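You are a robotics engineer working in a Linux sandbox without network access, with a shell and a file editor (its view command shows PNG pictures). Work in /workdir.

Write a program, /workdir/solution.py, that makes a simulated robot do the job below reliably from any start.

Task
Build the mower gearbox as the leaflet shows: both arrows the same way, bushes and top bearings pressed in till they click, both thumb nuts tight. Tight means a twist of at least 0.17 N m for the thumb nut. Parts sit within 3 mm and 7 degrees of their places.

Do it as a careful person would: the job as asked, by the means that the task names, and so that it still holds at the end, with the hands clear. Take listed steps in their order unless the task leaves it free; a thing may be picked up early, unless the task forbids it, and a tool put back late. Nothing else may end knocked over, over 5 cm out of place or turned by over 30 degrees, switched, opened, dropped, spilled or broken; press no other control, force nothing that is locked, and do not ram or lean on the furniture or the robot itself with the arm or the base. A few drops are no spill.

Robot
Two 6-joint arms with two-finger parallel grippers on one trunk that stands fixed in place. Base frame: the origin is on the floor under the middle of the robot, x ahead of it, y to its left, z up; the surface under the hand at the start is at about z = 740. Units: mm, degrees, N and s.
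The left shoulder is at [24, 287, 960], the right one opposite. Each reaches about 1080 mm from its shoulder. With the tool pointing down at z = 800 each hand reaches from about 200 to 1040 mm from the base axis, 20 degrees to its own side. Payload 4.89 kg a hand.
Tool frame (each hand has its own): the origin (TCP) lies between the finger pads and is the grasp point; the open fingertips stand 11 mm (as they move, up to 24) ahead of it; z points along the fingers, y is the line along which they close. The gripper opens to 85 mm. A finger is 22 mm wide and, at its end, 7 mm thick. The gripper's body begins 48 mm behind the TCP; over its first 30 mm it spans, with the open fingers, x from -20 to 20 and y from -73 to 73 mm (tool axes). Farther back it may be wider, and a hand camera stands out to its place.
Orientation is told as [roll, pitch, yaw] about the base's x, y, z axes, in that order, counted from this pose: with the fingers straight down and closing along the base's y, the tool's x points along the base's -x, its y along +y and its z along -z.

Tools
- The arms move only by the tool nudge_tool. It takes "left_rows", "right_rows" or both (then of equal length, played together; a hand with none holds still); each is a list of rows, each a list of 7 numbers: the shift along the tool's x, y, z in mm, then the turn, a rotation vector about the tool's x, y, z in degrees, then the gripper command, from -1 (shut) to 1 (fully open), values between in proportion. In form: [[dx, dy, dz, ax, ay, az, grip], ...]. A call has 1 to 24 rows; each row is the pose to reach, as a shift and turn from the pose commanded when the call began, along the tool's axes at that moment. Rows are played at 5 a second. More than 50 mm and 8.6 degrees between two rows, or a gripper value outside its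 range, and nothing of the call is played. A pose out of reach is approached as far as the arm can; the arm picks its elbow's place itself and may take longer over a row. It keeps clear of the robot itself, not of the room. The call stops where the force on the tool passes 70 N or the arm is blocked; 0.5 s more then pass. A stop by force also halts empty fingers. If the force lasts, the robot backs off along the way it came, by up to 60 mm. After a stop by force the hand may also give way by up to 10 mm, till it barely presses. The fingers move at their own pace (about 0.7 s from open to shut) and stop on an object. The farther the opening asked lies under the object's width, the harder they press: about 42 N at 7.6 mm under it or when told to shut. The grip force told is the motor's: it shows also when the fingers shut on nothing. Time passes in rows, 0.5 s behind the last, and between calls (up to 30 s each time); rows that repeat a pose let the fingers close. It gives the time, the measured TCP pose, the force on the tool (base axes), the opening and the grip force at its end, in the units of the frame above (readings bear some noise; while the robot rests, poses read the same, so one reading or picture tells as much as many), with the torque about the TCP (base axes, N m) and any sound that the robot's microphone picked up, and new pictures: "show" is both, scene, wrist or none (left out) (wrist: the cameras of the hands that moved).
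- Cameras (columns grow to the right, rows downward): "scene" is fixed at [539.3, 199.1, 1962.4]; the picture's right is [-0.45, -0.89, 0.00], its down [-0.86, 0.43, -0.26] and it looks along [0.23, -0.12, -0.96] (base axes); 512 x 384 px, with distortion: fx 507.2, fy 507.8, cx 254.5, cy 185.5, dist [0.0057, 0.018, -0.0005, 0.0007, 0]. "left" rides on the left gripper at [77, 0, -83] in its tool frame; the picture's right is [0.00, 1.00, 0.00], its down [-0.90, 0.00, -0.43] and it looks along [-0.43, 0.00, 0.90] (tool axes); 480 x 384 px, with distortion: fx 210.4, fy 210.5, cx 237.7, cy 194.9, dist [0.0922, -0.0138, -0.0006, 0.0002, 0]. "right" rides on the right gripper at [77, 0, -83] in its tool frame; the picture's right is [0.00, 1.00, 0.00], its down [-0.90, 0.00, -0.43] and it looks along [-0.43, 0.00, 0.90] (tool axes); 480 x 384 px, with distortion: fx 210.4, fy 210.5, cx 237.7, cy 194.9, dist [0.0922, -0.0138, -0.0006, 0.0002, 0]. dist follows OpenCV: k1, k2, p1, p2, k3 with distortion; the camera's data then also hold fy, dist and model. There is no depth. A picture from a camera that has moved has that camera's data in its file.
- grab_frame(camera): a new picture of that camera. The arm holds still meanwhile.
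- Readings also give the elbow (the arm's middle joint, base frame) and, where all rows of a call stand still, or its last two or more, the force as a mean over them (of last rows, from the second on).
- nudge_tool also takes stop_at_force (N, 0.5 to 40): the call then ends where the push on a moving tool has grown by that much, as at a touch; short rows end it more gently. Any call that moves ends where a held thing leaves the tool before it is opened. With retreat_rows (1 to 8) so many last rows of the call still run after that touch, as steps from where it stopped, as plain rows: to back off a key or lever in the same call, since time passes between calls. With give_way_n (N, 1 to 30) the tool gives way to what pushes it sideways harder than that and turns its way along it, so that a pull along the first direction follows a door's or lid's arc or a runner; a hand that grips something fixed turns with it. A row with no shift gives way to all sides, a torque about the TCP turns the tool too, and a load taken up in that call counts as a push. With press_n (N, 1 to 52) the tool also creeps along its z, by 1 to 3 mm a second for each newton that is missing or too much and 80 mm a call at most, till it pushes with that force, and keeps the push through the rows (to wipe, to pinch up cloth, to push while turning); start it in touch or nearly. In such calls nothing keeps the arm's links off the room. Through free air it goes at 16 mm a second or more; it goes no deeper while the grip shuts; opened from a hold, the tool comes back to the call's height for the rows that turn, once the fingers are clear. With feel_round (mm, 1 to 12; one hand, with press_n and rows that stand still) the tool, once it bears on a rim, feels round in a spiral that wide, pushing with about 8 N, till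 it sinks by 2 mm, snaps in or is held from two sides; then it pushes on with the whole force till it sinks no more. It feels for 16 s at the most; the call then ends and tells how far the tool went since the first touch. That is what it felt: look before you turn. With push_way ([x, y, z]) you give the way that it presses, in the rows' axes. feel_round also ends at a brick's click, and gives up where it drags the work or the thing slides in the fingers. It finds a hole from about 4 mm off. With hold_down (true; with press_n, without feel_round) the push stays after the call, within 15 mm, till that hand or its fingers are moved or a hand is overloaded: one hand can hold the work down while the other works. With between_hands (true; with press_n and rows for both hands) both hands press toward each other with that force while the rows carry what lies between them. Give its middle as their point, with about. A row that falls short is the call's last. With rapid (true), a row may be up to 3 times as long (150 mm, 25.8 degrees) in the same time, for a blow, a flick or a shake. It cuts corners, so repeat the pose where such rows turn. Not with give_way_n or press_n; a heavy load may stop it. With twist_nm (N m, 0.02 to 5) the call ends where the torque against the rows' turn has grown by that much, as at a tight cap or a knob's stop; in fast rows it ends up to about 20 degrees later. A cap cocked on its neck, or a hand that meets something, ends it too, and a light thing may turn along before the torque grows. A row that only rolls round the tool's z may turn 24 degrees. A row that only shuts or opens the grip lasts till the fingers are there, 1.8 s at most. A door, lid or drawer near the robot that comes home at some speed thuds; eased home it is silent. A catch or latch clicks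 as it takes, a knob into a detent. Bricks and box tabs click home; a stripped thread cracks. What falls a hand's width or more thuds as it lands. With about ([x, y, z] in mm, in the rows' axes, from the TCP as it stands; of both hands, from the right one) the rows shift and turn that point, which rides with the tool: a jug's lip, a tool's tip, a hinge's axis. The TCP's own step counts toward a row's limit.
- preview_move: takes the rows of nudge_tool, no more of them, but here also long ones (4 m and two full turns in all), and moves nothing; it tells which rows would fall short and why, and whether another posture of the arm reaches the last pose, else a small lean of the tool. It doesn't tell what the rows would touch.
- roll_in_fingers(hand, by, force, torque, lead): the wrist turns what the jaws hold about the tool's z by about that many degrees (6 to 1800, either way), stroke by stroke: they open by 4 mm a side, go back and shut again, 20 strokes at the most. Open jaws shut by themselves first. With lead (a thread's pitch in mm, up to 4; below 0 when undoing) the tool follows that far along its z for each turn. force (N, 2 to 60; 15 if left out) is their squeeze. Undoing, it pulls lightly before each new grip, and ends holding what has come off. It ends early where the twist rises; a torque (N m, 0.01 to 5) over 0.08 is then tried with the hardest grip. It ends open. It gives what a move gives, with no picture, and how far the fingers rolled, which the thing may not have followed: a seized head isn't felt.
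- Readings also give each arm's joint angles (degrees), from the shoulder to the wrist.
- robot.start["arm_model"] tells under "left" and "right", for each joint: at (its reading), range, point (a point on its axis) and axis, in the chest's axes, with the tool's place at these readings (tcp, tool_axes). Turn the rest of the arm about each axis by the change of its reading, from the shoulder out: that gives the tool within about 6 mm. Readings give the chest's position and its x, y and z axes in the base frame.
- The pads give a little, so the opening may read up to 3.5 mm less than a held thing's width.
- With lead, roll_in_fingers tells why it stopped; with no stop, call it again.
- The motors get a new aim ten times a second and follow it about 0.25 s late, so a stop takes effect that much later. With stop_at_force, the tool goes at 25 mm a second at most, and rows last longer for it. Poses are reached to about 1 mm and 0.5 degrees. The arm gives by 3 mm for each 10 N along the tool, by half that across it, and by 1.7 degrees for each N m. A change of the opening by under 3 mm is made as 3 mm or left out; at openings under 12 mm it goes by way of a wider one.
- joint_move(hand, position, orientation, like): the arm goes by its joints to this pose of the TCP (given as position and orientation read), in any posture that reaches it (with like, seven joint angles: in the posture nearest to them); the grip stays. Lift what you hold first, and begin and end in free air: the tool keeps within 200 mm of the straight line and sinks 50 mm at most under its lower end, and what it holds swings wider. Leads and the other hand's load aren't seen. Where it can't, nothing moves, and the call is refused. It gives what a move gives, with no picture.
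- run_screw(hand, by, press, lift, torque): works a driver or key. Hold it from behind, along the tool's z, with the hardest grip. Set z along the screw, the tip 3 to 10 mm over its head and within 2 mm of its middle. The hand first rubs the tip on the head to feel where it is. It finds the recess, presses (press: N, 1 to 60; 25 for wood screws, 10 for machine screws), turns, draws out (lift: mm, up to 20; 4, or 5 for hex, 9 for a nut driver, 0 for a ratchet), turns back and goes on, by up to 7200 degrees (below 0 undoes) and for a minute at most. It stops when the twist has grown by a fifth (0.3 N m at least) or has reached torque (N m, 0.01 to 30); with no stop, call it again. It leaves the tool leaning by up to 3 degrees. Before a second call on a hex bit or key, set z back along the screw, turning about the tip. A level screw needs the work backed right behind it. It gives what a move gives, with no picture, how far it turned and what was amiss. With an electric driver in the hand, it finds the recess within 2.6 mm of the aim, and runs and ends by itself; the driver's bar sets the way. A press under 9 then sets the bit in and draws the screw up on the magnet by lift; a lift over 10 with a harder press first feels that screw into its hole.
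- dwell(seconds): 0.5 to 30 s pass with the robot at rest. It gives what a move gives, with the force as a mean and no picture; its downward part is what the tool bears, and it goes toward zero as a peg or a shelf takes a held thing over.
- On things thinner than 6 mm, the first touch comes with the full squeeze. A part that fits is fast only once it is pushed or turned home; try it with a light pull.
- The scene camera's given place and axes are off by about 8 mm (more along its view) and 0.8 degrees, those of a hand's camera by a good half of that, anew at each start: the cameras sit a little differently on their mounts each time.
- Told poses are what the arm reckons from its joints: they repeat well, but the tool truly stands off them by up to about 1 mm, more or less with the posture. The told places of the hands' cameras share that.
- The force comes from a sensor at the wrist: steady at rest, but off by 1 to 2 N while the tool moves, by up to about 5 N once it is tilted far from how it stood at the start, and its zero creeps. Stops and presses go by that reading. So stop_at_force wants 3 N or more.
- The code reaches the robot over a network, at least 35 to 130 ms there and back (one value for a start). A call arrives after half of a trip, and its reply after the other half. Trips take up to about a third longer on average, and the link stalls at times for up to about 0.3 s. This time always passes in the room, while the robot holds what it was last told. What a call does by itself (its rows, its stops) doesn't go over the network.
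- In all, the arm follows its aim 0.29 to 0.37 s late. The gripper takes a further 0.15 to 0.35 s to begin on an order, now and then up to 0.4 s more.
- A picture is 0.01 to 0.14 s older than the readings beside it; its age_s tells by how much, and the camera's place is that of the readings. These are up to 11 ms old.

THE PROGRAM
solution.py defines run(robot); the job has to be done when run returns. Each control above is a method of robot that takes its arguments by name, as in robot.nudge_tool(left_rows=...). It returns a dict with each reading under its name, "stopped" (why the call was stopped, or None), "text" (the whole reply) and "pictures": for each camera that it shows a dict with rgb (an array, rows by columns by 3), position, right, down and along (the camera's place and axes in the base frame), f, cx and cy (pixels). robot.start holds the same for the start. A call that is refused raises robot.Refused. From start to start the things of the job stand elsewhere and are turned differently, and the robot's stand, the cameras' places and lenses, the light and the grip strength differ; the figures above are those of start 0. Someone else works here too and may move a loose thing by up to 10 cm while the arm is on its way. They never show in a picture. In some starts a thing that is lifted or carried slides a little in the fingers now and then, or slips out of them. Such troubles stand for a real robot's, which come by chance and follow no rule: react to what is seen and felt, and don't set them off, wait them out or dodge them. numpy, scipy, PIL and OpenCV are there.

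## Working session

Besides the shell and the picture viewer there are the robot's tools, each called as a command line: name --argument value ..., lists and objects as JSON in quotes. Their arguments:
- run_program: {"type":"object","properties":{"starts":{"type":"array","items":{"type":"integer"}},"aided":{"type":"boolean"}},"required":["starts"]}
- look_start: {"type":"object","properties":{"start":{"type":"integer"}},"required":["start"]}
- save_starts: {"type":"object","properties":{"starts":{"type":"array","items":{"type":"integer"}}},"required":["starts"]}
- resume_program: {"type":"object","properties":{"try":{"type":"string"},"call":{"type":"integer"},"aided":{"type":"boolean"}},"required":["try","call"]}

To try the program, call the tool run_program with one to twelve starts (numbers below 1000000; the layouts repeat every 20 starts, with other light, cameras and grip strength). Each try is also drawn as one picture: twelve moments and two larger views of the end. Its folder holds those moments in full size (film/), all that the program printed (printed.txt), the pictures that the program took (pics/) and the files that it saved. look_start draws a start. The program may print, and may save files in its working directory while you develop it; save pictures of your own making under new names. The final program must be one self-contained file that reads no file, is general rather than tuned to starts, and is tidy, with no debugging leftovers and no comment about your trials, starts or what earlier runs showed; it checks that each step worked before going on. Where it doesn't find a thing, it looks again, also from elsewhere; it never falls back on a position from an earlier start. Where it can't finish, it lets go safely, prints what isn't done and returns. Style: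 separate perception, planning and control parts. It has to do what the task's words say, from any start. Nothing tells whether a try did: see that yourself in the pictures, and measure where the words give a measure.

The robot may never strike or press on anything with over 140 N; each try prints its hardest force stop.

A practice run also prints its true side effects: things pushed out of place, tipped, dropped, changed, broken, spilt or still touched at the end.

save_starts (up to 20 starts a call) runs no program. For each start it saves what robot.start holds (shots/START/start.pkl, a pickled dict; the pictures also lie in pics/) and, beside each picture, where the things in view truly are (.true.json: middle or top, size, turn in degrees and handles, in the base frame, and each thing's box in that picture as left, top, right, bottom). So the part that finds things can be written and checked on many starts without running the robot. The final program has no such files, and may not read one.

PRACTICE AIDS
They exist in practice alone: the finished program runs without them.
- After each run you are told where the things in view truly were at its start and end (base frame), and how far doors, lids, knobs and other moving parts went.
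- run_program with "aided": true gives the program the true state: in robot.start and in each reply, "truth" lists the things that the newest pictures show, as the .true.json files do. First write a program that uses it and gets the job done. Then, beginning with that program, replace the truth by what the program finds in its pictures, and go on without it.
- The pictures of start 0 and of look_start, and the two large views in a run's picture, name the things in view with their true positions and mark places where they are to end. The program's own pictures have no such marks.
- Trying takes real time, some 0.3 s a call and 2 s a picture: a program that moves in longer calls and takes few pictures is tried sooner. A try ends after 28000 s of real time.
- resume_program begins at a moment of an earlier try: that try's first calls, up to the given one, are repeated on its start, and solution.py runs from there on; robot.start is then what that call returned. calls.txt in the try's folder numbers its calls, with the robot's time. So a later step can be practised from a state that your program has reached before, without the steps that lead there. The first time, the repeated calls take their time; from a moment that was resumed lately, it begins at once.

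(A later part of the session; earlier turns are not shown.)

```bash
cd /workdir; cat src/12_base.py src/20_reach.py
```

```text
# ----------------------------------------------------------------------------------------------
# Perception: the base, the cover and the cameras' mounts
# ----------------------------------------------------------------------------------------------

@dataclass(frozen=True)
class Frame:
    """The place and heading of a thing that stands level."""
    place: np.ndarray
    yaw: float

    @cached_property
    def axes(self):
        return attitude(self.yaw)

    def point(self, along, across=0.0, height=0.0):
        return self.place + self.axes @ [along, across, height]

    def local(self, points):
        return (points - self.place) @ self.axes

    def world(self, points):
        return points @ self.axes.T + self.place

    def moved(self, shift):
        return Frame(self.place + shift, self.yaw)


def level_pose(values):
    return values[:3], attitude(values[3])


def arrow_outline(tail, across, z, sign):
    corners = [(0, -2.5), (17, -2.5), (17, -6.2), (30, 0), (17, 6.2), (17, 2.5), (0, 2.5)]
    return Outline.polygon([(tail + x, across + y) for x, y in corners], z, sign, 3.0)


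def straight_sides(half_length, half_width, corner, z, spacing=5.0):
    """The straight stretches round a rounded rectangle about the body's middle, counter-clockwise."""
    a, b, m = half_length, half_width, BODY_MIDDLE
    ends = [((m - a + corner, -b), (m + a - corner, -b)), ((m + a, corner - b), (m + a, b - corner)),
            ((m + a - corner, b), (m - a + corner, b)), ((m - a, b - corner), (m - a, corner - b))]
    return Outline.join([Outline.line((*p, z), (*q, z), 0, spacing) for p, q in ends])


def facing_away(outline, eye):
    """The stretches of a counter-clockwise top edge whose side wall the eye cannot see."""
    return outline.only((np.cross(outline.tangents, UP) * (eye - outline.points)).sum(1) < 0)


def hidden_by_block(points, eye, half_width, top):
    """Which points lie behind the gearbox's body, if that is so wide and reaches up to top."""
    heights = np.linspace(points[:, 2] + 0.5, top, 8)
    on_ray = points + ((heights - points[:, 2]) / (eye[2] - points[:, 2]))[..., None] * (eye - points)
    corner = np.maximum(np.abs(on_ray[..., :2] - [BODY_MIDDLE, 0]) - [106 - 22, half_width - 22], 0)
    return (np.linalg.norm(corner, axis=-1) < 23).any(0) & (points[:, 2] < top - 1)


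def open_holes(z, shaft_radius, stud_radius, taken):
    return ([Outline.circle((x, 0, z), shaft_radius, 1) for x in HOLES if x not in taken]
            + [Outline.circle((x, 0, z), stud_radius, 1, 20) for x in STUDS if x not in taken])


def base_outline(eye, taken=(), covered=False):
    """The base's edges as seen from eye, in its own frame, without the holes that are taken."""
    dots = [Outline.circle((BODY_MIDDLE + x, y, FLANGE_TOP), 3.25, 1, 14) for x in (-112.2, 112.2) for y in (-39.1, 39.1)]
    edges = dots + [facing_away(straight_sides(122, 50, 16, FLANGE_TOP), eye)]
    if not covered:
        edges += [arrow_outline(28.3, 24.0, DECK_TOP, 1)] + open_holes(DECK_TOP, 7.8, 6.25, taken)
    outline = Outline.join(edges)
    return outline.only(~hidden_by_block(outline.points, eye, 40, DECK_TOP + covered * COVER_SHOULDER))


def cover_outline(eye, taken=()):
    """The cover's edges as seen from eye, in its own frame, without the holes that are taken."""
    edges = [straight_sides(106, 21, 16, COVER_TOP), facing_away(straight_sides(106, 40, 30, COVER_SHOULDER), eye),
             arrow_outline(29.0, 30.3, COVER_SHOULDER, -1)]
    outline = Outline.join(edges + open_holes(COVER_TOP, 9.3, 5.4, taken))
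    return outline.only(~hidden_by_block(outline.points, eye, 21, COVER_TOP))


def locate_body(views, outline_from, guess, spread=4.0, swing=2.0, heights=(0.0,)):
    """Finds the base or the cover within so many mm and degrees of a guess. Gives its frame and the fit."""
    for blur, step, turn in ((2.5, 2.5, 2.0), (1.0, 1.0, 0.7)):
        shifts, trials = level_grid(spread, step), []
        for height, yaw in itertools.product(heights, guess.yaw + turn * np.arange(-round(swing / turn), round(swing / turn) + 1)):
            frame = Frame(guess.place + height * UP, yaw)
            scores = sum(match(view, outline_from(frame.local(view.eye)).placed(frame.place, frame.axes), shifts, blur) for view in views)
            trials.append((scores.max(), Frame(frame.place + shifts[scores.argmax()], yaw)))
        guess = max(trials, key=lambda trial: trial[0])[1]
        spread, swing, heights = 3.0, 1.4, (0.0,) if len(heights) == 1 else (-2.0, 0.0, 2.0)
    fit = fit_outline(views, lambda view, _: outline_from(guess.local(view.eye)), level_pose,
                      [*guess.place, guess.yaw], [5, 5, 1 if len(heights) == 1 else 5, 5])
    return Frame(fit.values[:3], fit.values[3]), fit


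def track_body(view, outline_from, guess):
    """Measures the base or the cover that should be about at the guess. Gives its frame, or None."""
    fits = []
    for spread, swing in ((1.0, 0.5), (4.0, 2.0), (25.0, 12.0)):
        fits.append(locate_body([view], outline_from, guess, spread, swing))
        if fits[-1][1].share > 0.6:
            break
    frame, fit = max(fits, key=lambda pair: pair[1].share)
    return Frame(np.r_[frame.place[:2], guess.place[2]], frame.yaw) if fit.share > 0.48 and fit.count > 50 else None


class Chart:
    """A tint that pictures show, laid out over the bench and averaged over those pictures."""
    STEP = 3.0
    XS, YS = np.arange(500.0, 1230.0, STEP), np.arange(-820.0, 820.0, STEP)

    def __init__(self, views, tint, z, speck=0):
        """With speck, only what stands out within a square of so many cells is kept."""
        points = np.stack(np.broadcast_arrays(self.XS[:, None], self.YS[None], z), -1)
        total, weights = np.zeros(points.shape[:2]), np.zeros(points.shape[:2])
        for view in views:
            steep = (view.eye[2] - z) / np.linalg.norm(points - view.eye, axis=-1)
            near, layer = steep > 0.55, np.zeros(steep.shape, np.float32)
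            pixels = view.project(points[near])
            layer[near] = tint(view.hues(pixels))
            if speck:
                layer = cv2.morphologyEx(layer, cv2.MORPH_TOPHAT, np.ones((speck, speck), np.uint8))
            weight = view.clear(pixels) * steep[near] ** (2 if speck else 6)
            total[near] += weight * layer[near]
            weights[near] += weight
        self.seen = weights > 1e-3
        self.values = (total / (weights + (0.5 if speck else 1e-6))).astype(np.float32)

    def places(self, chosen):
        rows, columns = np.nonzero(chosen)
        return np.c_[self.XS[rows], self.YS[columns]]

    def peaks(self, count):
        """The places on the bench under the chart's highest spots."""
        scores = cv2.GaussianBlur(self.values, (0, 0), 0.8)
        chosen = (scores == maximum_filter(scores, 5)) & (scores > 0.03) & (self.XS[:, None] > BENCH_FRONT)
        return [np.r_[place, BENCH_Z] for place in self.places(chosen)[np.argsort(-scores[chosen])[:count]]]

    def oblongs(self, half_length, half_width, count=3):
        """The middles and headings where the chart is most like a lone oblong of this size."""
        signed = np.where(self.seen, self.values - 0.5, 0).astype(np.float32)
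        line = np.arange(-50, 51) * self.STEP
        yaws, scores = np.arange(0.0, 180.0, 4.0), []
        for yaw in yaws:
            x, y = line[:, None], line[None]
            c, s, _ = heading(yaw)
            outside = np.maximum(np.abs(c * x + s * y) - half_length, np.abs(c * y - s * x) - half_width)
            inner, rim = outside < 0, (outside > 6) & (outside < 20)
            scores.append(cv2.filter2D(signed, -1, (inner / inner.sum() - rim / rim.sum()).astype(np.float32), borderType=cv2.BORDER_CONSTANT))
        best, turned = np.max(scores, 0), np.argmax(scores, 0)
        rows, columns = np.nonzero((best == maximum_filter(best, 31)) & (best > 0.4))
        order = np.argsort(-best[rows, columns])[:count]
        return [(np.array([self.XS[r], self.YS[c], BENCH_Z]), yaws[turned[r, c]]) for r, c in zip(rows[order], columns[order])]


def greyness(hues):
    return np.clip((hues[..., 1] - 0.17) / 0.2, 0, 1)


def shine(hues):
    """Like greyness, but it takes in steel that mirrors some of the wood."""
    return np.clip((hues[..., 1] - 0.05) / 0.3, 0, 1)


def redness(hues):
    return np.clip((hues[..., 0] - 0.25) / 0.2, 0, 1)


def learn_wood(views):
    """Takes the commonest hue of a camera's pictures of the bench as that of the wood."""
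    camera = views[0].camera
    hues = np.concatenate([view.hues(np.argwhere(view.mask.T)[::7]) for view in views]) + camera.wood
    warmth = hues[:, 0] - hues[:, 1]
    camera.wood = np.median(hues[warmth > 0.6 * np.percentile(warmth, 75)], 0)


def best_views(views, point, count):
    """The views that show a point most squarely."""
    seeing = [view for view in views if view.sees(point + level_grid(40, 20)).mean() > 0.5]
    return sorted(seeing, key=lambda view: apart(view.eye, point))[:count]


def find_body(views, outline_from, tint, level, half_size, heights=(0.0,)):
    """Searches pictures of the bench for the base or the cover, by colour first and then by its edges."""
    found = []
    for middle, yaw in Chart(views, tint, BENCH_Z + level).oblongs(*half_size):
        for view, turn in itertools.product(best_views(views, middle, 2), (yaw, yaw + 180)):
            guess = Frame(middle - BODY_MIDDLE * heading(turn), turn)
            found.append(locate_body([view], outline_from, guess, 20.0, 6.0, heights))
        if any(fit.share > 0.6 for _, fit in found):
            break
    found = [(frame, fit) for frame, fit in found if fit.share > 0.45 and fit.count > 70]
    return max(found, key=lambda pair: pair[1].count)[0] if found else None


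def calibrate(views, guess):
    """Finds a camera's true mount from pictures of the bare base. Gives the base's frame, or None."""
    camera = views[0].camera
    frames = [locate_body([view], base_outline, guess, 25.0, 4.0, (-12.0, -6.0, 0.0, 6.0, 12.0)) for view in views]
    good = [(view, frame) for view, (frame, fit) in zip(views, frames) if fit.share > 0.45 and fit.count > 60]
    if len(good) < 4:
        return None
    values = np.r_[camera.error, guess.place[:2], guess.yaw]
    for reach in (2.0, 1.5, 1.25):
        traced = []
        for view, frame in good:
            outline = base_outline(frame.local(view.eye))
            pixels, normals, found = trace(view, outline.placed(frame.place, frame.axes), reach)
            traced.append((view, outline.points[found], pixels[found], normals[found]))

        def misses(trial):
            place, axes = np.r_[trial[6:8], BENCH_Z], attitude(trial[8])
            off = []
            for view, points, pixels, normals in traced:
                view.mount(trial[:6])
                off.append(((view.project(points @ axes.T + place) - pixels) * normals).sum(1))
            return off

        values = least_squares(lambda trial: np.concatenate(misses(trial)), values, loss='cauchy', f_scale=0.3 * reach, x_scale='jac').x
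        errors = [np.median(np.abs(off)) for off in misses(values)]
        base = Frame(np.r_[values[6:8], BENCH_Z], values[8])
        good = [(view, base) for view, _ in good]
    agreed = np.median(errors) < 0.6
    if agreed:
        camera.error = values[:6]
    for view in views:
        view.mount(camera.error)
    return base if agreed else None


# ----------------------------------------------------------------------------------------------
# Planning: reach and room
# ----------------------------------------------------------------------------------------------

EYE_IN_TOOL = np.array([77.0, 0.0, -83.0])
FULL_OPENING, PAD_HALF, PAD_LENGTH = 85.0, 11.0, 34.0
WRIST_RADIUS = 55.0


class Reach:
    """What one arm reaches in its working posture, from the lengths of its links."""

    def __init__(self, model, chest):
        point, axis = np.array(model['point']) + chest, np.array(model['axis'])
        self.shoulder = point[0]
        self.upper = np.linalg.norm(np.cross(point[3] - point[1], axis[1]))
        self.fore = np.linalg.norm(np.cross(point[4] - point[3], axis[1]))
        self.offset = (point[6] - point[0]) @ axis[1]
        self.link = abs((point[6] - point[5]) @ axis[5])
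        self.hand = abs((np.array(model['tcp']) + chest - point[5]) @ axis[6])

    def azimuth(self, point):
        """The heading of the arm when its last joint is over a point."""
        out = point - self.shoulder
        return np.degrees(np.arctan2(out[1], out[0]) - np.arcsin(np.clip(self.offset / np.hypot(out[0], out[1]), -1, 1)))

    def wrist(self, pose):
        """The places of the wrist's three joints, from the hand to the forearm's end."""
        last = pose.position - self.hand * pose.axes[:, 2]
        across = heading(self.azimuth(last) + 90)
        link = np.cross(pose.axes[:, 2], across)
        middle = last - self.link * link / np.linalg.norm(link)
        return np.array([last, middle, middle - self.offset * across])

    def solve(self, pose):
        """The elbow's bend and the wrist's roll."""
        last, middle, first = self.wrist(pose)
        span, link = first - self.shoulder, last - middle
        bend = (span @ span - self.upper ** 2 - self.fore ** 2) / (2 * self.upper * self.fore)
        return np.degrees([np.arccos(np.clip(bend, -1, 1)), np.arctan2(-pose.axes[:, 1] @ link, -pose.axes[:, 0] @ link)])

    def holds(self, pose, bend=20.0):
        elbow, roll = self.solve(pose)
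        return bend <= elbow <= 135 and abs(roll) <= 168

    def unwound(self, pose):
        """The same pose, with its yaw counted as the wrist has to roll."""
        azimuth = self.azimuth(pose.position - self.hand * pose.axes[:, 2])
        return replace(pose, yaw=azimuth + wrap(pose.yaw - azimuth))

    def nearest(self, pose, bend=16.0):
        """The pose, drawn towards the shoulder till the arm reaches it."""
        inward = (self.shoulder - pose.position) * [1, 1, 0]
        step = 3 * inward / np.linalg.norm(inward)
        for _ in range(150):
            if self.solve(pose)[0] >= bend:
                break
            pose = pose.moved(step)
        return pose


def eye_at(place, yaw, tilt):
    """The tool pose that brings the camera to a place."""
    turned = Pose(np.array(place, float), yaw, tilt)
    return turned.moved(-turned.axes @ EYE_IN_TOOL)


def sighting(target, distance, yaw, tilt, slant=20.0):
    """The tool pose whose camera sees a target from so far, along a ray that slants so much from the fingers."""
    ray = Pose(target, yaw, tilt).axes @ [-np.sin(np.radians(slant)), 0, np.cos(np.radians(slant))]
    return eye_at(target - distance * ray, yaw, tilt)
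```

```bash
cd /workdir; cat src/22_scene.py src/24_plans.py
```

```text
def line(start, goal, step, turn=8.0):
    """Evenly spaced poses from just after start up to goal."""
    shift, swing, lean = goal.position - start.position, goal.yaw - start.yaw, goal.tilt - start.tilt
    count = int(np.ceil(max(np.linalg.norm(shift) / step, np.hypot(swing, lean) / turn, 1e-6)))
    return [Pose(start.position + shift * t, start.yaw + swing * t, start.tilt + lean * t) for t in np.arange(1, count + 1) / count]


def prism(half, corner, top, bottom=0.0):
    """Points on the top and the walls of an upright block with rounded corners."""
    half = np.array(half, float)
    grid = np.stack(np.meshgrid(*(np.linspace(-h, h, int(h / 3) + 2) for h in half), indexing='ij'), -1)
    core = np.clip(grid, corner - half, half - corner)
    grid = core + (grid - core) * corner / np.maximum(np.linalg.norm(grid - core, axis=-1, keepdims=True), corner)
    rim = np.concatenate([grid[0], grid[-1], grid[1:-1, 0], grid[1:-1, -1]])
    layers = [np.insert(grid.reshape(-1, 2), 2, top, 1)] + [np.insert(rim, 2, z, 1) for z in np.arange(top - 7, bottom, -7)]
    return np.concatenate(layers)


def column(radius, top, bottom=0.0):
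    return prism((radius, radius), radius, top, bottom)


def part_points(part):
    kind = part.kind
    if part.tilt % 180 == 0 or kind in RINGS:
        points = np.concatenate([column(radius, top, bottom) for bottom, top, radius in kind.tiers])
    else:
        points = np.arange(0, kind.height + 1, 4)[:, None, None] * UP + column(kind.radius, 0)
    return points.reshape(-1, 3) @ part.axes.T + part.origin


BODY = BODY_MIDDLE * heading(0)
STUD_POINTS = np.concatenate([column(4, STUD_TOP) + along * heading(0) for along in STUDS])
BASE_POINTS = np.r_[prism(BASE_HALF, 12, FLANGE_TOP) + BODY, prism(COVER_HALF, 25, DECK_TOP, FLANGE_TOP) + BODY, STUD_POINTS]
COVER_POINTS = np.r_[prism(COVER_HALF, 25, COVER_SHOULDER), prism((106, 21), 14, COVER_TOP, COVER_SHOULDER)] + BODY
RACK_POINTS = prism(RACK_HALF, 1, RACK_TOP)


def beside(points, frame, half):
    """The level distance of points from the oblong of the base or the cover."""
    return np.linalg.norm(np.maximum(np.abs(frame.local(points)[..., :2] - BODY[:2]) - half, 0), axis=-1)


@dataclass
class Scene:
    """What is known of the bench: where things stand and how far the gearbox is built."""
    base: Frame = None
    cover: Frame = None           # as long as it is loose
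    rack: Frame = None
    leaflet: tuple = None
    loose: list = field(default_factory=list)
    filled: list = field(default_factory=list)
    covered: bool = False
    doubted: list = field(default_factory=list)    # BASE, COVER and parts, where they have to be found again
    felt: list = field(default_factory=list)       # places where the hand has met something unseen

    def gearbox_outline(self, eye):
        return gearbox_outline(eye, self.filled, self.covered)

    def in_seat(self, seat):
        return Part(seat.kind, self.base.point(seat.along, 0, seat.height))

    def parts(self, *left_out):
        return [part for part in self.loose if part not in left_out] + [self.in_seat(seat) for seat in self.filled]

    def leaflet_points(self):
        right, left = self.leaflet
        along = (left - right) / apart(left, right)
        edge = right + np.arange(-20, apart(left, right) + 20, 10)[:, None] * along
        return np.concatenate([edge + z * (UP + 0.42 * np.cross(along, UP)) for z in np.arange(0, 270, 12)])

    def obstacles(self, *left_out):
        """Points on everything that the hand must not hit."""
        points = [np.zeros((0, 3))] + [part_points(part) for part in self.parts(*left_out)]
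        points += [column(2, place[2] - BENCH_Z) + np.r_[place[:2], BENCH_Z] for place in self.felt]
        if self.leaflet:
            points.append(self.leaflet_points())
        if self.rack:
            points.append(self.rack.world(RACK_POINTS))
        if self.base and BASE not in left_out:
            points.append(self.base.world(np.r_[BASE_POINTS, COVER_POINTS + DECK_TOP * UP] if self.covered else BASE_POINTS))
        if self.cover and COVER not in left_out:
            points.append(self.cover.world(COVER_POINTS))
        return np.concatenate(points)

    def ground(self, part):
        """Where this part can have got to."""
        others = self.parts(part)
        points = replace(self, loose=[], leaflet=None, felt=[], filled=[seat for seat in self.filled if seat.kind not in SHAFTS]).obstacles()
        off_studs = np.min([np.linalg.norm(points[:, :2] - self.base.point(along)[:2], axis=1) for along in STUDS], 0) > 4.5
        perches = [Part(part.kind, self.base.point(seat.along, 0, height)) for seat in SEATS if seat.kind is part.kind and seat not in self.filled
                   for height in np.arange(seat.height, seat.height + 13, 2.0)]
        if self.rack and part.kind in SHAFTS:
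            perches += [Part(part.kind, self.rack.point(x, 0, RACK_FLOOR)) for x in RACK_HOLES]
        return Ground(points[off_studs], perches, others)

    def missing(self, kinds=RINGS):
        """One entry for each part that is neither built in nor known to be on the bench."""
        return [kind for kind in kinds for _ in range(kind.count - sum(thing.kind is kind for thing in self.loose + self.filled))]

    def news(self, places):
        """Those of the places seen where no part is known to stand."""
        bodies = [(frame, half) for frame, half in ((self.base, BASE_HALF), (self.cover, COVER_HALF)) if frame]
        return [place for place in places if all(beside(place[0].part.foot, *body) > 3 for body in bodies)
                and all(apart(place[0].part.foot, part.foot) > 10 for part in self.loose)]

    def add_missing(self, places):
        self.loose += [sighting.part for sighting in identify(self.news(places), self.missing())]

    def note_moved(self, places):
        """Takes in parts that a picture shows in a new place and no longer in their old one."""
        unseen = [part for part in self.loose if all(apart(place[0].part.foot, part.foot) > 10 for place in places)]
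        for best, *_ in self.news(places):
            near = [part for part in unseen if part.kind is best.part.kind and not part.tilt and apart(part.foot, best.part.foot) < 115]
            if near and best.agreement > 0.6:
                part = min(near, key=lambda part: apart(part.foot, best.part.foot))
                unseen.remove(part)
                part.foot = best.part.foot

    def lose(self, kind, place, yaw=0.0):
        """Notes that a thing has left the hand or its seat there, so that it is looked for."""
        place = np.r_[place[:2], BENCH_Z]
        if kind is COVER:
            self.cover = Frame(place - BODY_MIDDLE * heading(yaw), yaw)
            self.doubted.append(COVER)
        else:
            self.loose.append(Part(kind, place))
            self.doubted.append(self.loose[-1])


@dataclass(frozen=True)
class Hold:
    """How a thing sits in the hand."""
    kind: Shape
    width: float
    middle: np.ndarray    # the thing's middle in the tool's frame
    tilt: float           # the tool's tilt where the thing is taken or set down
    lean: float = 0.0     # the thing's own tilt there
    slack: float = 4.5    # how much narrower it may turn out to be

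    @property
    def opening(self):
        return min(self.width + 16, FULL_OPENING)

    @property
    def tips(self):
        """How high the fingertips' lowest corner is over the thing's foot."""
        cos, sin, _ = heading(self.tilt)
        x, _, z = self.middle
        return self.kind.depth(self.lean) + x * sin - PAD_HALF * abs(sin) - (fingertip_lead(self.width) - z) * cos

    @property
    def hover(self):
        """The rise that brings the fingertips well over the thing."""
        return self.kind.top(self.lean) - self.tips + 13

    @property
    def box(self):
        half = np.array([COVER_HALF[0] if self.kind is COVER else self.kind.radius, self.kind.radius, self.kind.height / 2])
        return np.array([np.c_[-half, half]])

    def pose(self, foot, yaw):
        turned = Pose(foot + self.kind.depth(self.lean) * UP, yaw, self.tilt)
        return turned.moved(-turned.axes @ self.middle)

    def turned(self, angle):
        return replace(self, tilt=self.tilt - angle, lean=self.lean - angle)


def upright_hold(kind, tilt, height=None):
    """The hold on a standing thing. A leaning finger is set so that its lowest corner ends at the height."""
    aside = np.clip(tilt / 4, -5, 5)
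    tips = (height or kind.grip_height) + (PAD_HALF - abs(aside)) * abs(heading(tilt)[1])
    middle = np.array([aside, 0, fingertip_lead(2 * kind.tiers[-1][2])]) + Pose(UP, 0.0, tilt).axes[2] * (kind.height / 2 - tips)
    return Hold(kind, 2 * kind.tiers[-1][2], middle, tilt)


def turning_hold(kind, tilt, lean, turn):
    """The hold across a fallen part's widest tier that grips most of it, with the fingertips clear of the floor
    both before and after the turn. Gives None if there is none."""
    bottom, top, radius = max(kind.tiers, key=lambda tier: tier[2])
    lead = fingertip_lead(2 * radius)
    middles = level_grid(30, 0.75)[:, [0, 2, 1]] + (lead - 10) * UP
    holds = Hold(kind, 2 * radius, middles.T, tilt, lean)
    axis = Pose(UP, 0.0, tilt).axes.T @ attitude(0.0, lean)[:, 2]
    x, _, z = (middles + (np.linspace(bottom, top, 60) - kind.height / 2)[:, None, None] * axis).T
    gripped = (top - bottom) * ((np.abs(x) < PAD_HALF - 0.5) & (z < lead - 0.5) & (z > lead - PAD_LENGTH)).mean(1)
    before, after = holds.tips, holds.turned(turn).tips
    scores = np.minimum(gripped, 9) + 0.6 * (np.minimum(before, 4) + np.minimum(after, 4)) - 0.05 * np.linalg.norm(middles - (lead - 8) * UP, axis=1)
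    scores[(gripped < 3) | (before < 1.3) | (after < -1)] = -np.inf
    return replace(holds, middle=middles[scores.argmax()]) if np.isfinite(scores.max()) else None


def gap_to_boxes(points, boxes):
    out = np.maximum(np.maximum(boxes[:, :, 0] - points[:, None], points[:, None] - boxes[:, :, 1]), 0)
    return np.sqrt((out * out).sum(2).min(initial=1e6))


def room(reach, poses, opening, obstacles, hold=None, least=-1.0, floor=BENCH_Z):
    """How near the wrist, the hand and its load come to the obstacles and the floor. The count ends once that is under least."""
    hand, gap = np.array([box for each in np.atleast_1d(opening) for box in hand_boxes(each)]), 40.0
    for pose in poses:
        solids = [(hand, pose.position, pose.axes)]
        if hold:
            solids.append((hold.box, pose.position + pose.axes @ hold.middle, attitude(pose.yaw, pose.tilt - hold.tilt + hold.lean)))
        for boxes, place, axes in solids:
            lowest = place[2] + (boxes * axes[2][:, None]).min(2).sum(1).min()
            near = obstacles[obstacles[:, 2] > lowest - gap]
            near = near[np.abs(near[:, :2] - place[:2]).max(1) < 200]
            gap = min(gap, lowest - floor, gap_to_boxes((near - place) @ axes, boxes))
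        joints = reach.wrist(pose)
        joints = np.r_[joints, (joints[1:] + joints[:-1]) / 2]
        near = obstacles[obstacles[:, 2] > joints[:, 2].min() - WRIST_RADIUS - gap]
        gap = min(gap, np.linalg.norm(near[:, None] - joints, axis=2).min(initial=1e3) - WRIST_RADIUS, joints[:, 2].min() - WRIST_RADIUS - BENCH_Z)
        if gap < least:
            break
    return gap


def room_to_descend(reach, hold, foot, yaw, obstacles):
    """The room for the open hand on its way straight down to a thing; below 0 if the arm does not reach it so."""
    pose = hold.pose(foot, yaw)
    if not (reach.holds(pose) and reach.holds(pose.raised(max(hold.hover, 34)))):
        return -1.0
    higher = obstacles[obstacles[:, 2] > foot[2] + hold.tips - 0.8]
    return room(reach, [pose.raised(rise) for rise in (0, 12, 25, 40, 60)], hold.opening, higher, least=3, floor=0)


# ----------------------------------------------------------------------------------------------
# Planning: routes, looks, grasps and places
# ----------------------------------------------------------------------------------------------

TILTS = (0, -10, -19, -28, -36, -44)
STEEPEST_MOUNT = 20
LEAST_TILT, MOST_TILT = -52, 38


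def plan_route(reach, start, goal, openings, obstacles, hold=None):
    """The lowest clear way up, across and down. Gives the three legs as lists of poses."""
    goal, routes = reach.unwound(goal), []
    for height in max(start.position[2], goal.position[2]) + np.arange(0, 240, 12):
        corners = [start, start.at_height(height), goal.at_height(height), goal]
        steps = (30, 45, 30) if hold else (40, 65, 35)
        legs = [[reach.nearest(pose) for pose in line(a, b, step, 19)] for a, b, step in zip(corners, corners[1:], steps)]
        poses = [start] + sum(legs, [])
        aside = [pose for a, b in zip(poses, poses[1:]) for pose in line(a, b, 12, 7)
                 if all(apart(pose.position, end.position) + abs(pose.yaw - end.yaw) + abs(pose.tilt - end.tilt) > 3 for end in (start, goal))]
        routes.append((room(reach, aside, openings, obstacles, hold, 6), legs))
        if routes[-1][0] >= 14:
            break
    gap, legs = max(routes, key=lambda route: route[0])
    return legs if gap >= 6 else None


def plan_look(reach, target, yaw, tilt, distances, opening, obstacles, hold=None, slants=(-6, 0, 9, 18), free_sight=False):
    """A pose so turned whose camera sees the target as squarely and nearly as may be. Gives its cost and the pose."""
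    options = sorted((abs(slant + tilt) + 0.2 * (distance - distances[0]), distance, slant) for distance in distances for slant in slants)
    higher = obstacles[obstacles[:, 2] > target[2] + 8] - target
    for cost, distance, slant in options:
        pose = sighting(target, distance, yaw, tilt, slant)
        if reach.holds(pose) and room(reach, [pose], opening, obstacles, hold) >= 14:
            way = (pose.position + pose.axes @ EYE_IN_TOOL - target) / distance
            if not free_sight or np.linalg.norm(np.cross(higher, way), axis=1).min(initial=99) > 12:
                return cost, pose
    return None


def plan_overviews(arms, target, obstacles, close=False):
    """Arms and poses for pictures round a point, the best one first and the others from other sides."""
    distances, slants = ((150, 175, 200), (25, 34)) if close else ((220, 260), (18, 30))
    options = []
    for arm, turn, tilt in itertools.product(arms, np.arange(-160, 161, 20), (0, -15, -30, -44)):
        look = plan_look(arm.reach, target, arm.reach.azimuth(target) + turn, tilt, distances, FULL_OPENING, obstacles, slants=slants, free_sight=close)
        if look:
            eye = look[1].position + look[1].axes @ EYE_IN_TOOL
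            distance = np.linalg.norm(eye - target)
            options.append((0.3 * abs(tilt) + 0.2 * distance + 25 * arm.parked, arm, look[1], (eye - target) / distance))
    chosen = []
    while options and len(chosen) < 3:
        def cost(option):
            return option[0] - 120 * min([0.65] + [np.linalg.norm(option[3] - other[3]) for other in chosen])

        chosen.append(options.pop(int(np.argmin([cost(option) for option in options]))))
    return [(arm, pose) for _, arm, pose, _ in sorted(chosen, key=lambda option: (option[1].parked, option[1].reach.unwound(option[2]).yaw))]


@dataclass
class Grasp:
    """A way to take a thing: with which arm, how, and from where to look at it first."""
    cost: float
    arm: object
    hold: Hold
    yaw: float
    look: Pose = None
    along: float = BODY_MIDDLE    # where the base or the cover is taken
    turn: float = 0.0             # how far a fallen part is then turned towards upright


def cheapest(grasps):
    return min(filter(None, grasps), key=lambda grasp: grasp.cost, default=None)


def effort(arm, yaw, gap):
    return 4 * max(14 - gap, 0) + 0.04 * abs(yaw - arm.pose.yaw) + 10 * arm.parked


def plan_grasp(arms, part, holds, obstacles, usable=lambda arm, hold: True):
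    """The best grasp of a standing part, with the first of the holds that its place allows."""
    top = part.foot + part.kind.height * UP
    for hold in holds:
        grasps = []
        for arm in arms:
            yaws = arm.reach.azimuth(part.foot) + np.arange(-165, 166, 15)
            gaps = [(yaw, gap) for yaw in yaws if (gap := room_to_descend(arm.reach, hold, part.foot, yaw, obstacles)) >= 4]
            for yaw, gap in gaps if gaps and usable(arm, hold) else []:
                look = (plan_look(arm.reach, top, yaw, hold.tilt, (135, 160, 190), hold.opening, obstacles, free_sight=True)
                        or plan_look(arm.reach, top, yaw, hold.tilt, (220,), hold.opening, obstacles))
                if look:
                    grasps.append(Grasp(abs(hold.tilt) + look[0] + effort(arm, yaw, gap), arm, hold, yaw, look[1]))
        if grasps:
            return cheapest(grasps)
    return None


def plan_turn(arms, part, obstacles):
    """A grasp of a fallen part with which it can be turned towards upright, or at least be carried to a better place."""
    kind = part.kind
    ways = [(part.yaw, part.tilt), (part.yaw + 180, -part.tilt)]
    if kind.alike_both_ways:
        ways += [(part.yaw + 180, 180 - part.tilt), (part.yaw, part.tilt - 180)]
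    if part.tilt == 180:
        ways = list(itertools.product(np.arange(0, 360, 20), (180, -180)))
    holds = lru_cache(partial(turning_hold, kind))

    def grasps(turning):
        for yaw, lean in ways:
            turn = float(np.clip(lean, -90, 90)) * turning
            for tilt in np.unique(np.linspace(LEAST_TILT + max(turn, 0), MOST_TILT + min(turn, 0), 7).round()):
                hold = holds(tilt, lean, turn)
                for arm in arms if hold else []:
                    gap = room_to_descend(arm.reach, hold, part.foot, yaw, obstacles)
                    cost = 0.5 * (abs(tilt) + abs(tilt - turn) + abs(lean - turn)) + effort(arm, yaw, gap)
                    yield Grasp(cost, arm, hold, yaw, turn=turn) if gap >= 3 else None

    return cheapest(grasps(True)) or cheapest(grasps(False)) or plan_rough_grasp(arms, part, obstacles)


def plan_rough_grasp(arms, part, obstacles):
    """A grasp of a fallen part that is not square to its axis: the fingers push it straight as they shut."""
    kind, grasps = part.kind, []
    for askew, tilt in itertools.product(np.arange(15, 360, 15), TILTS):
        cos, sin, _ = np.abs(heading(askew))
        width = 2 * kind.radius * (cos if kind in RINGS else 1 / max(cos, 0.1)) + min(kind.height, 30) * sin
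        if width < 72 and (kind in RINGS or sin < 0.6):
            lying = Hold(kind, width, np.array([np.clip(tilt / 3, -9, 9), 0, 0]), tilt, part.tilt, width - 8)
            hold = replace(lying, middle=lying.middle + Pose(UP, 0.0, tilt).axes[2] * (lying.tips - 1.8))
            for arm in arms:
                gap = room_to_descend(arm.reach, hold, part.foot, part.yaw + askew, obstacles)
                grasps += [Grasp(abs(tilt) + 60 * sin + effort(arm, part.yaw + askew, gap), arm, hold, part.yaw + askew)] * bool(gap >= 3)
    return cheapest(grasps)


def plan_mount(reach, scene, seat, hold):
    """The tool's yaw for putting a part into its seat, and the pose from which to measure the gearbox first."""
    base, options = scene.base, []
    obstacles, foot = scene.obstacles(), base.point(seat.along, 0, seat.height)
    on_axis = np.linalg.norm((obstacles - foot)[:, :2], axis=1) < 5.5
    thinned = np.where(on_axis[:, None], obstacles * UP + foot * [1, 1, 0], obstacles) - 3 * UP
    target = base.point(0.6 * seat.along, 0, DECK_TOP + scene.covered * COVER_TOP)
    for turn in np.arange(0, 360, 15):
        yaw, askew = base.yaw + turn, abs((turn + 90) % 180 - 90)
        swings = (0, -16, 16) if seat.teeth else (0,)
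        if all(reach.holds(hold.pose(foot + rise * UP, yaw + swing)) for swing in swings for rise in (0, seat.entries[0] - seat.height + 10)):
            gap = room_to_descend(reach, hold, foot, yaw, thinned)
            look = gap >= 4 and plan_look(reach, target, yaw, hold.tilt, (185, 210, 235, 260, 290), hold.width, obstacles, hold, (0, 8, 16))
            if look:
                options.append((0.3 * askew + look[0] + 4 * max(12 - gap, 0), yaw, look[1]))
    return min(options, key=lambda option: option[0])[1:] if options else None


def plan_press(arms, scene, seat):
    """The first of the arms that can press on a part upright, its yaw, and a pose from which to measure the gearbox."""
    base, obstacles = scene.base, scene.obstacles()
    over = base.point(seat.along, 0, seat.height + seat.kind.height + 60)
    for arm in arms:
        poses = [arm.reach.unwound(Pose(over, base.yaw + turn)) for turn in (0, 180)]
        for pose in sorted(poses, key=lambda pose: abs(pose.yaw - arm.pose.yaw)):
            if arm.reach.holds(pose, 18):
                target = base.point(0.6 * seat.along, 0, DECK_TOP + scene.covered * COVER_TOP)
                look = plan_look(arm.reach, target, pose.yaw, 0, (185, 210, 240, 270), 32, obstacles, slants=(0, 8, 16, 24))
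                if look:
                    return arm, pose.yaw, look[1]
    return None


def plan_set_down(arm, scene, takers, banned=None):
    """A free spot for the part in the hand, where one of the takers reaches it well. Gives the spot and the tool's yaw."""
    obstacles, hold = scene.obstacles(), arm.hold
    spots = np.array([(x, y, BENCH_Z) for x in np.arange(BENCH_FRONT + 50, 900, 12) for y in np.arange(-570, 571, 12)])
    gaps = cKDTree(obstacles[:, :2]).query(spots[:, :2])[0] - hold.kind.radius
    tall = cKDTree(obstacles[obstacles[:, 2] > BENCH_Z + 40, :2]).query(spots[:, :2])[0]
    allowed = ~banned(spots, hold.kind.radius) if banned else True
    may_fall = hold.lean != 0 or hold.kind in SHAFTS
    for spacing in (60, 45, 26) if may_fall else (26,):
        free = allowed & (gaps > spacing) & (tall > spacing + 45) & (spots[:, 0] > BENCH_FRONT + 2 * spacing - 10)
        for spot in sorted(spots[free], key=partial(apart, arm.position)):
            if any(taker.reach.solve(Pose(spot + 120 * UP))[0] >= 32 + 20 * may_fall for taker in takers):
                for yaw in sorted(arm.reach.azimuth(spot) + np.arange(-160, 161, 20), key=lambda yaw: abs(yaw - arm.pose.yaw)):
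                    if room_to_descend(arm.reach, hold, spot, yaw, obstacles) >= 7:
                        return spot, yaw
    return None


def swept_gap(points, frame, half, shift):
    """How near a sliding body comes to each point."""
    return np.min([beside(points - t * shift, frame, half) for t in np.linspace(0, 1, 2 + int(np.linalg.norm(shift) / 12))], 0)


def plan_slides(frame, half, suits, fixed, movable):
    """Shifts that bring the base or the cover to a place that suits, the easiest first, each with the parts in its way."""
    fixed = fixed[beside(fixed, frame, half) < 330]
    fixed = fixed[np.unique(np.round(fixed[:, :2] / 5), axis=0, return_index=True)[1]]
    feet, radii = np.array([part.foot for part in movable]).reshape(-1, 3), np.array([part.kind.radius for part in movable])
    fixed_gap, loose_gap = np.minimum(beside(fixed, frame, half) - 2, 12), np.minimum(beside(feet, frame, half) - radii - 1, 12)
    slides = []
    for shift in level_grid(260, 10):
        moved = frame.moved(shift)
        front = min(moved.point(BODY_MIDDLE + x, y)[0] for x in (-half[0], half[0]) for y in (-half[1], half[1]))
        if front > BENCH_FRONT + 10 and (beside(fixed, moved, half) > 22).all() and suits(moved):
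            if (swept_gap(fixed, frame, half, shift) >= fixed_gap).all():
                blocking = (swept_gap(feet, frame, half, shift) - radii < loose_gap) | (beside(feet, moved, half) - radii < 16)
                slides.append((100 * blocking.sum() + np.linalg.norm(shift), shift, list(itertools.compress(movable, blocking))))
    return [slide[1:] for slide in sorted(slides, key=lambda slide: slide[0])]


def builders(arms, base, bend):
    """The arms that reach both studs with the tool upright."""
    poses = [Pose(base.point(along, 0, STUD_TOP + 45)) for along in STUDS]
    return [arm for arm in arms if all(arm.reach.solve(pose)[0] >= bend for pose in poses)]


def plan_body_grasp(arms, body, frame, alongs, steepest, obstacles, usable):
    """The best grasp across the base or the cover, at one of these places along it."""
    top = frame.point(BODY_MIDDLE, 0, body.height)
    for tilt in (tilt for tilt in (0, -8, 8, -16, 16, -24, -32, -40) if abs(tilt) <= steepest):
        hold, grasps = upright_hold(body, tilt), []
        for arm, along, yaw in itertools.product(arms, alongs, (frame.yaw, frame.yaw + 180)):
            gap = room_to_descend(arm.reach, hold, frame.point(along), yaw, obstacles)
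            if gap >= 5 and usable(arm, hold, frame.point(along), yaw):
                look = plan_look(arm.reach, top, yaw, tilt, (200, 230, 260), hold.opening, obstacles, slants=(-4, 4, 12, 20))
                grasps.append(Grasp((look[0] if look else 40) + 0.3 * abs(along - BODY_MIDDLE) + 3 * max(12 - gap, 0), arm, hold, yaw, look and look[1], along))
        for grasp in sorted(grasps, key=lambda grasp: grasp.cost):
            looks = [grasp.look] if grasp.look else [pose for _, pose in plan_overviews([grasp.arm], top, obstacles)]
            if looks:
                return replace(grasp, look=looks[0])
    return None


def survey_poses(arm, shift):
    """Three rows of poses from which a hand's camera sees its half of the bench."""
    ys = np.array((590, 410, 230, 50) if arm.outward > 0 else (-560, -390, -220, -60)) + shift[1]

    def facing_out(x, y, z, tilt):
        return eye_at([x + shift[0], y, z], arm.reach.azimuth(np.array([x - 40.0, y, 900])) + 160 * arm.outward, tilt)

    poses = [eye_at([685 + shift[0], y, 990], 0, -10) for y in ys]
    poses += [facing_out(810, y, 990, -12) for y in ys[::-1]] + [facing_out(930, y, 1015, -28) for y in ys]
    return [arm.reach.nearest(pose, 20) for pose in poses]


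def calibration_poses(arm, target):
    """Poses that show the base from all round, so that the camera's mount can be told from the base's place."""
    poses = []
    for roll, side in ((155, -1), (155, 1), (80, 1), (80, -1), (0, -1), (0, 1), (-80, 1), (-80, -1), (-155, -1), (-155, 1)):
        yaw = arm.reach.azimuth(target) + arm.outward * roll
        pose = sighting(target, 230, yaw, -20 if abs(roll) > 100 else 0, 22).moved(70 * side * heading(yaw + 90))
        poses.append(arm.reach.nearest(pose.at_height(max(pose.position[2], 884)), 22))
    return poses
```

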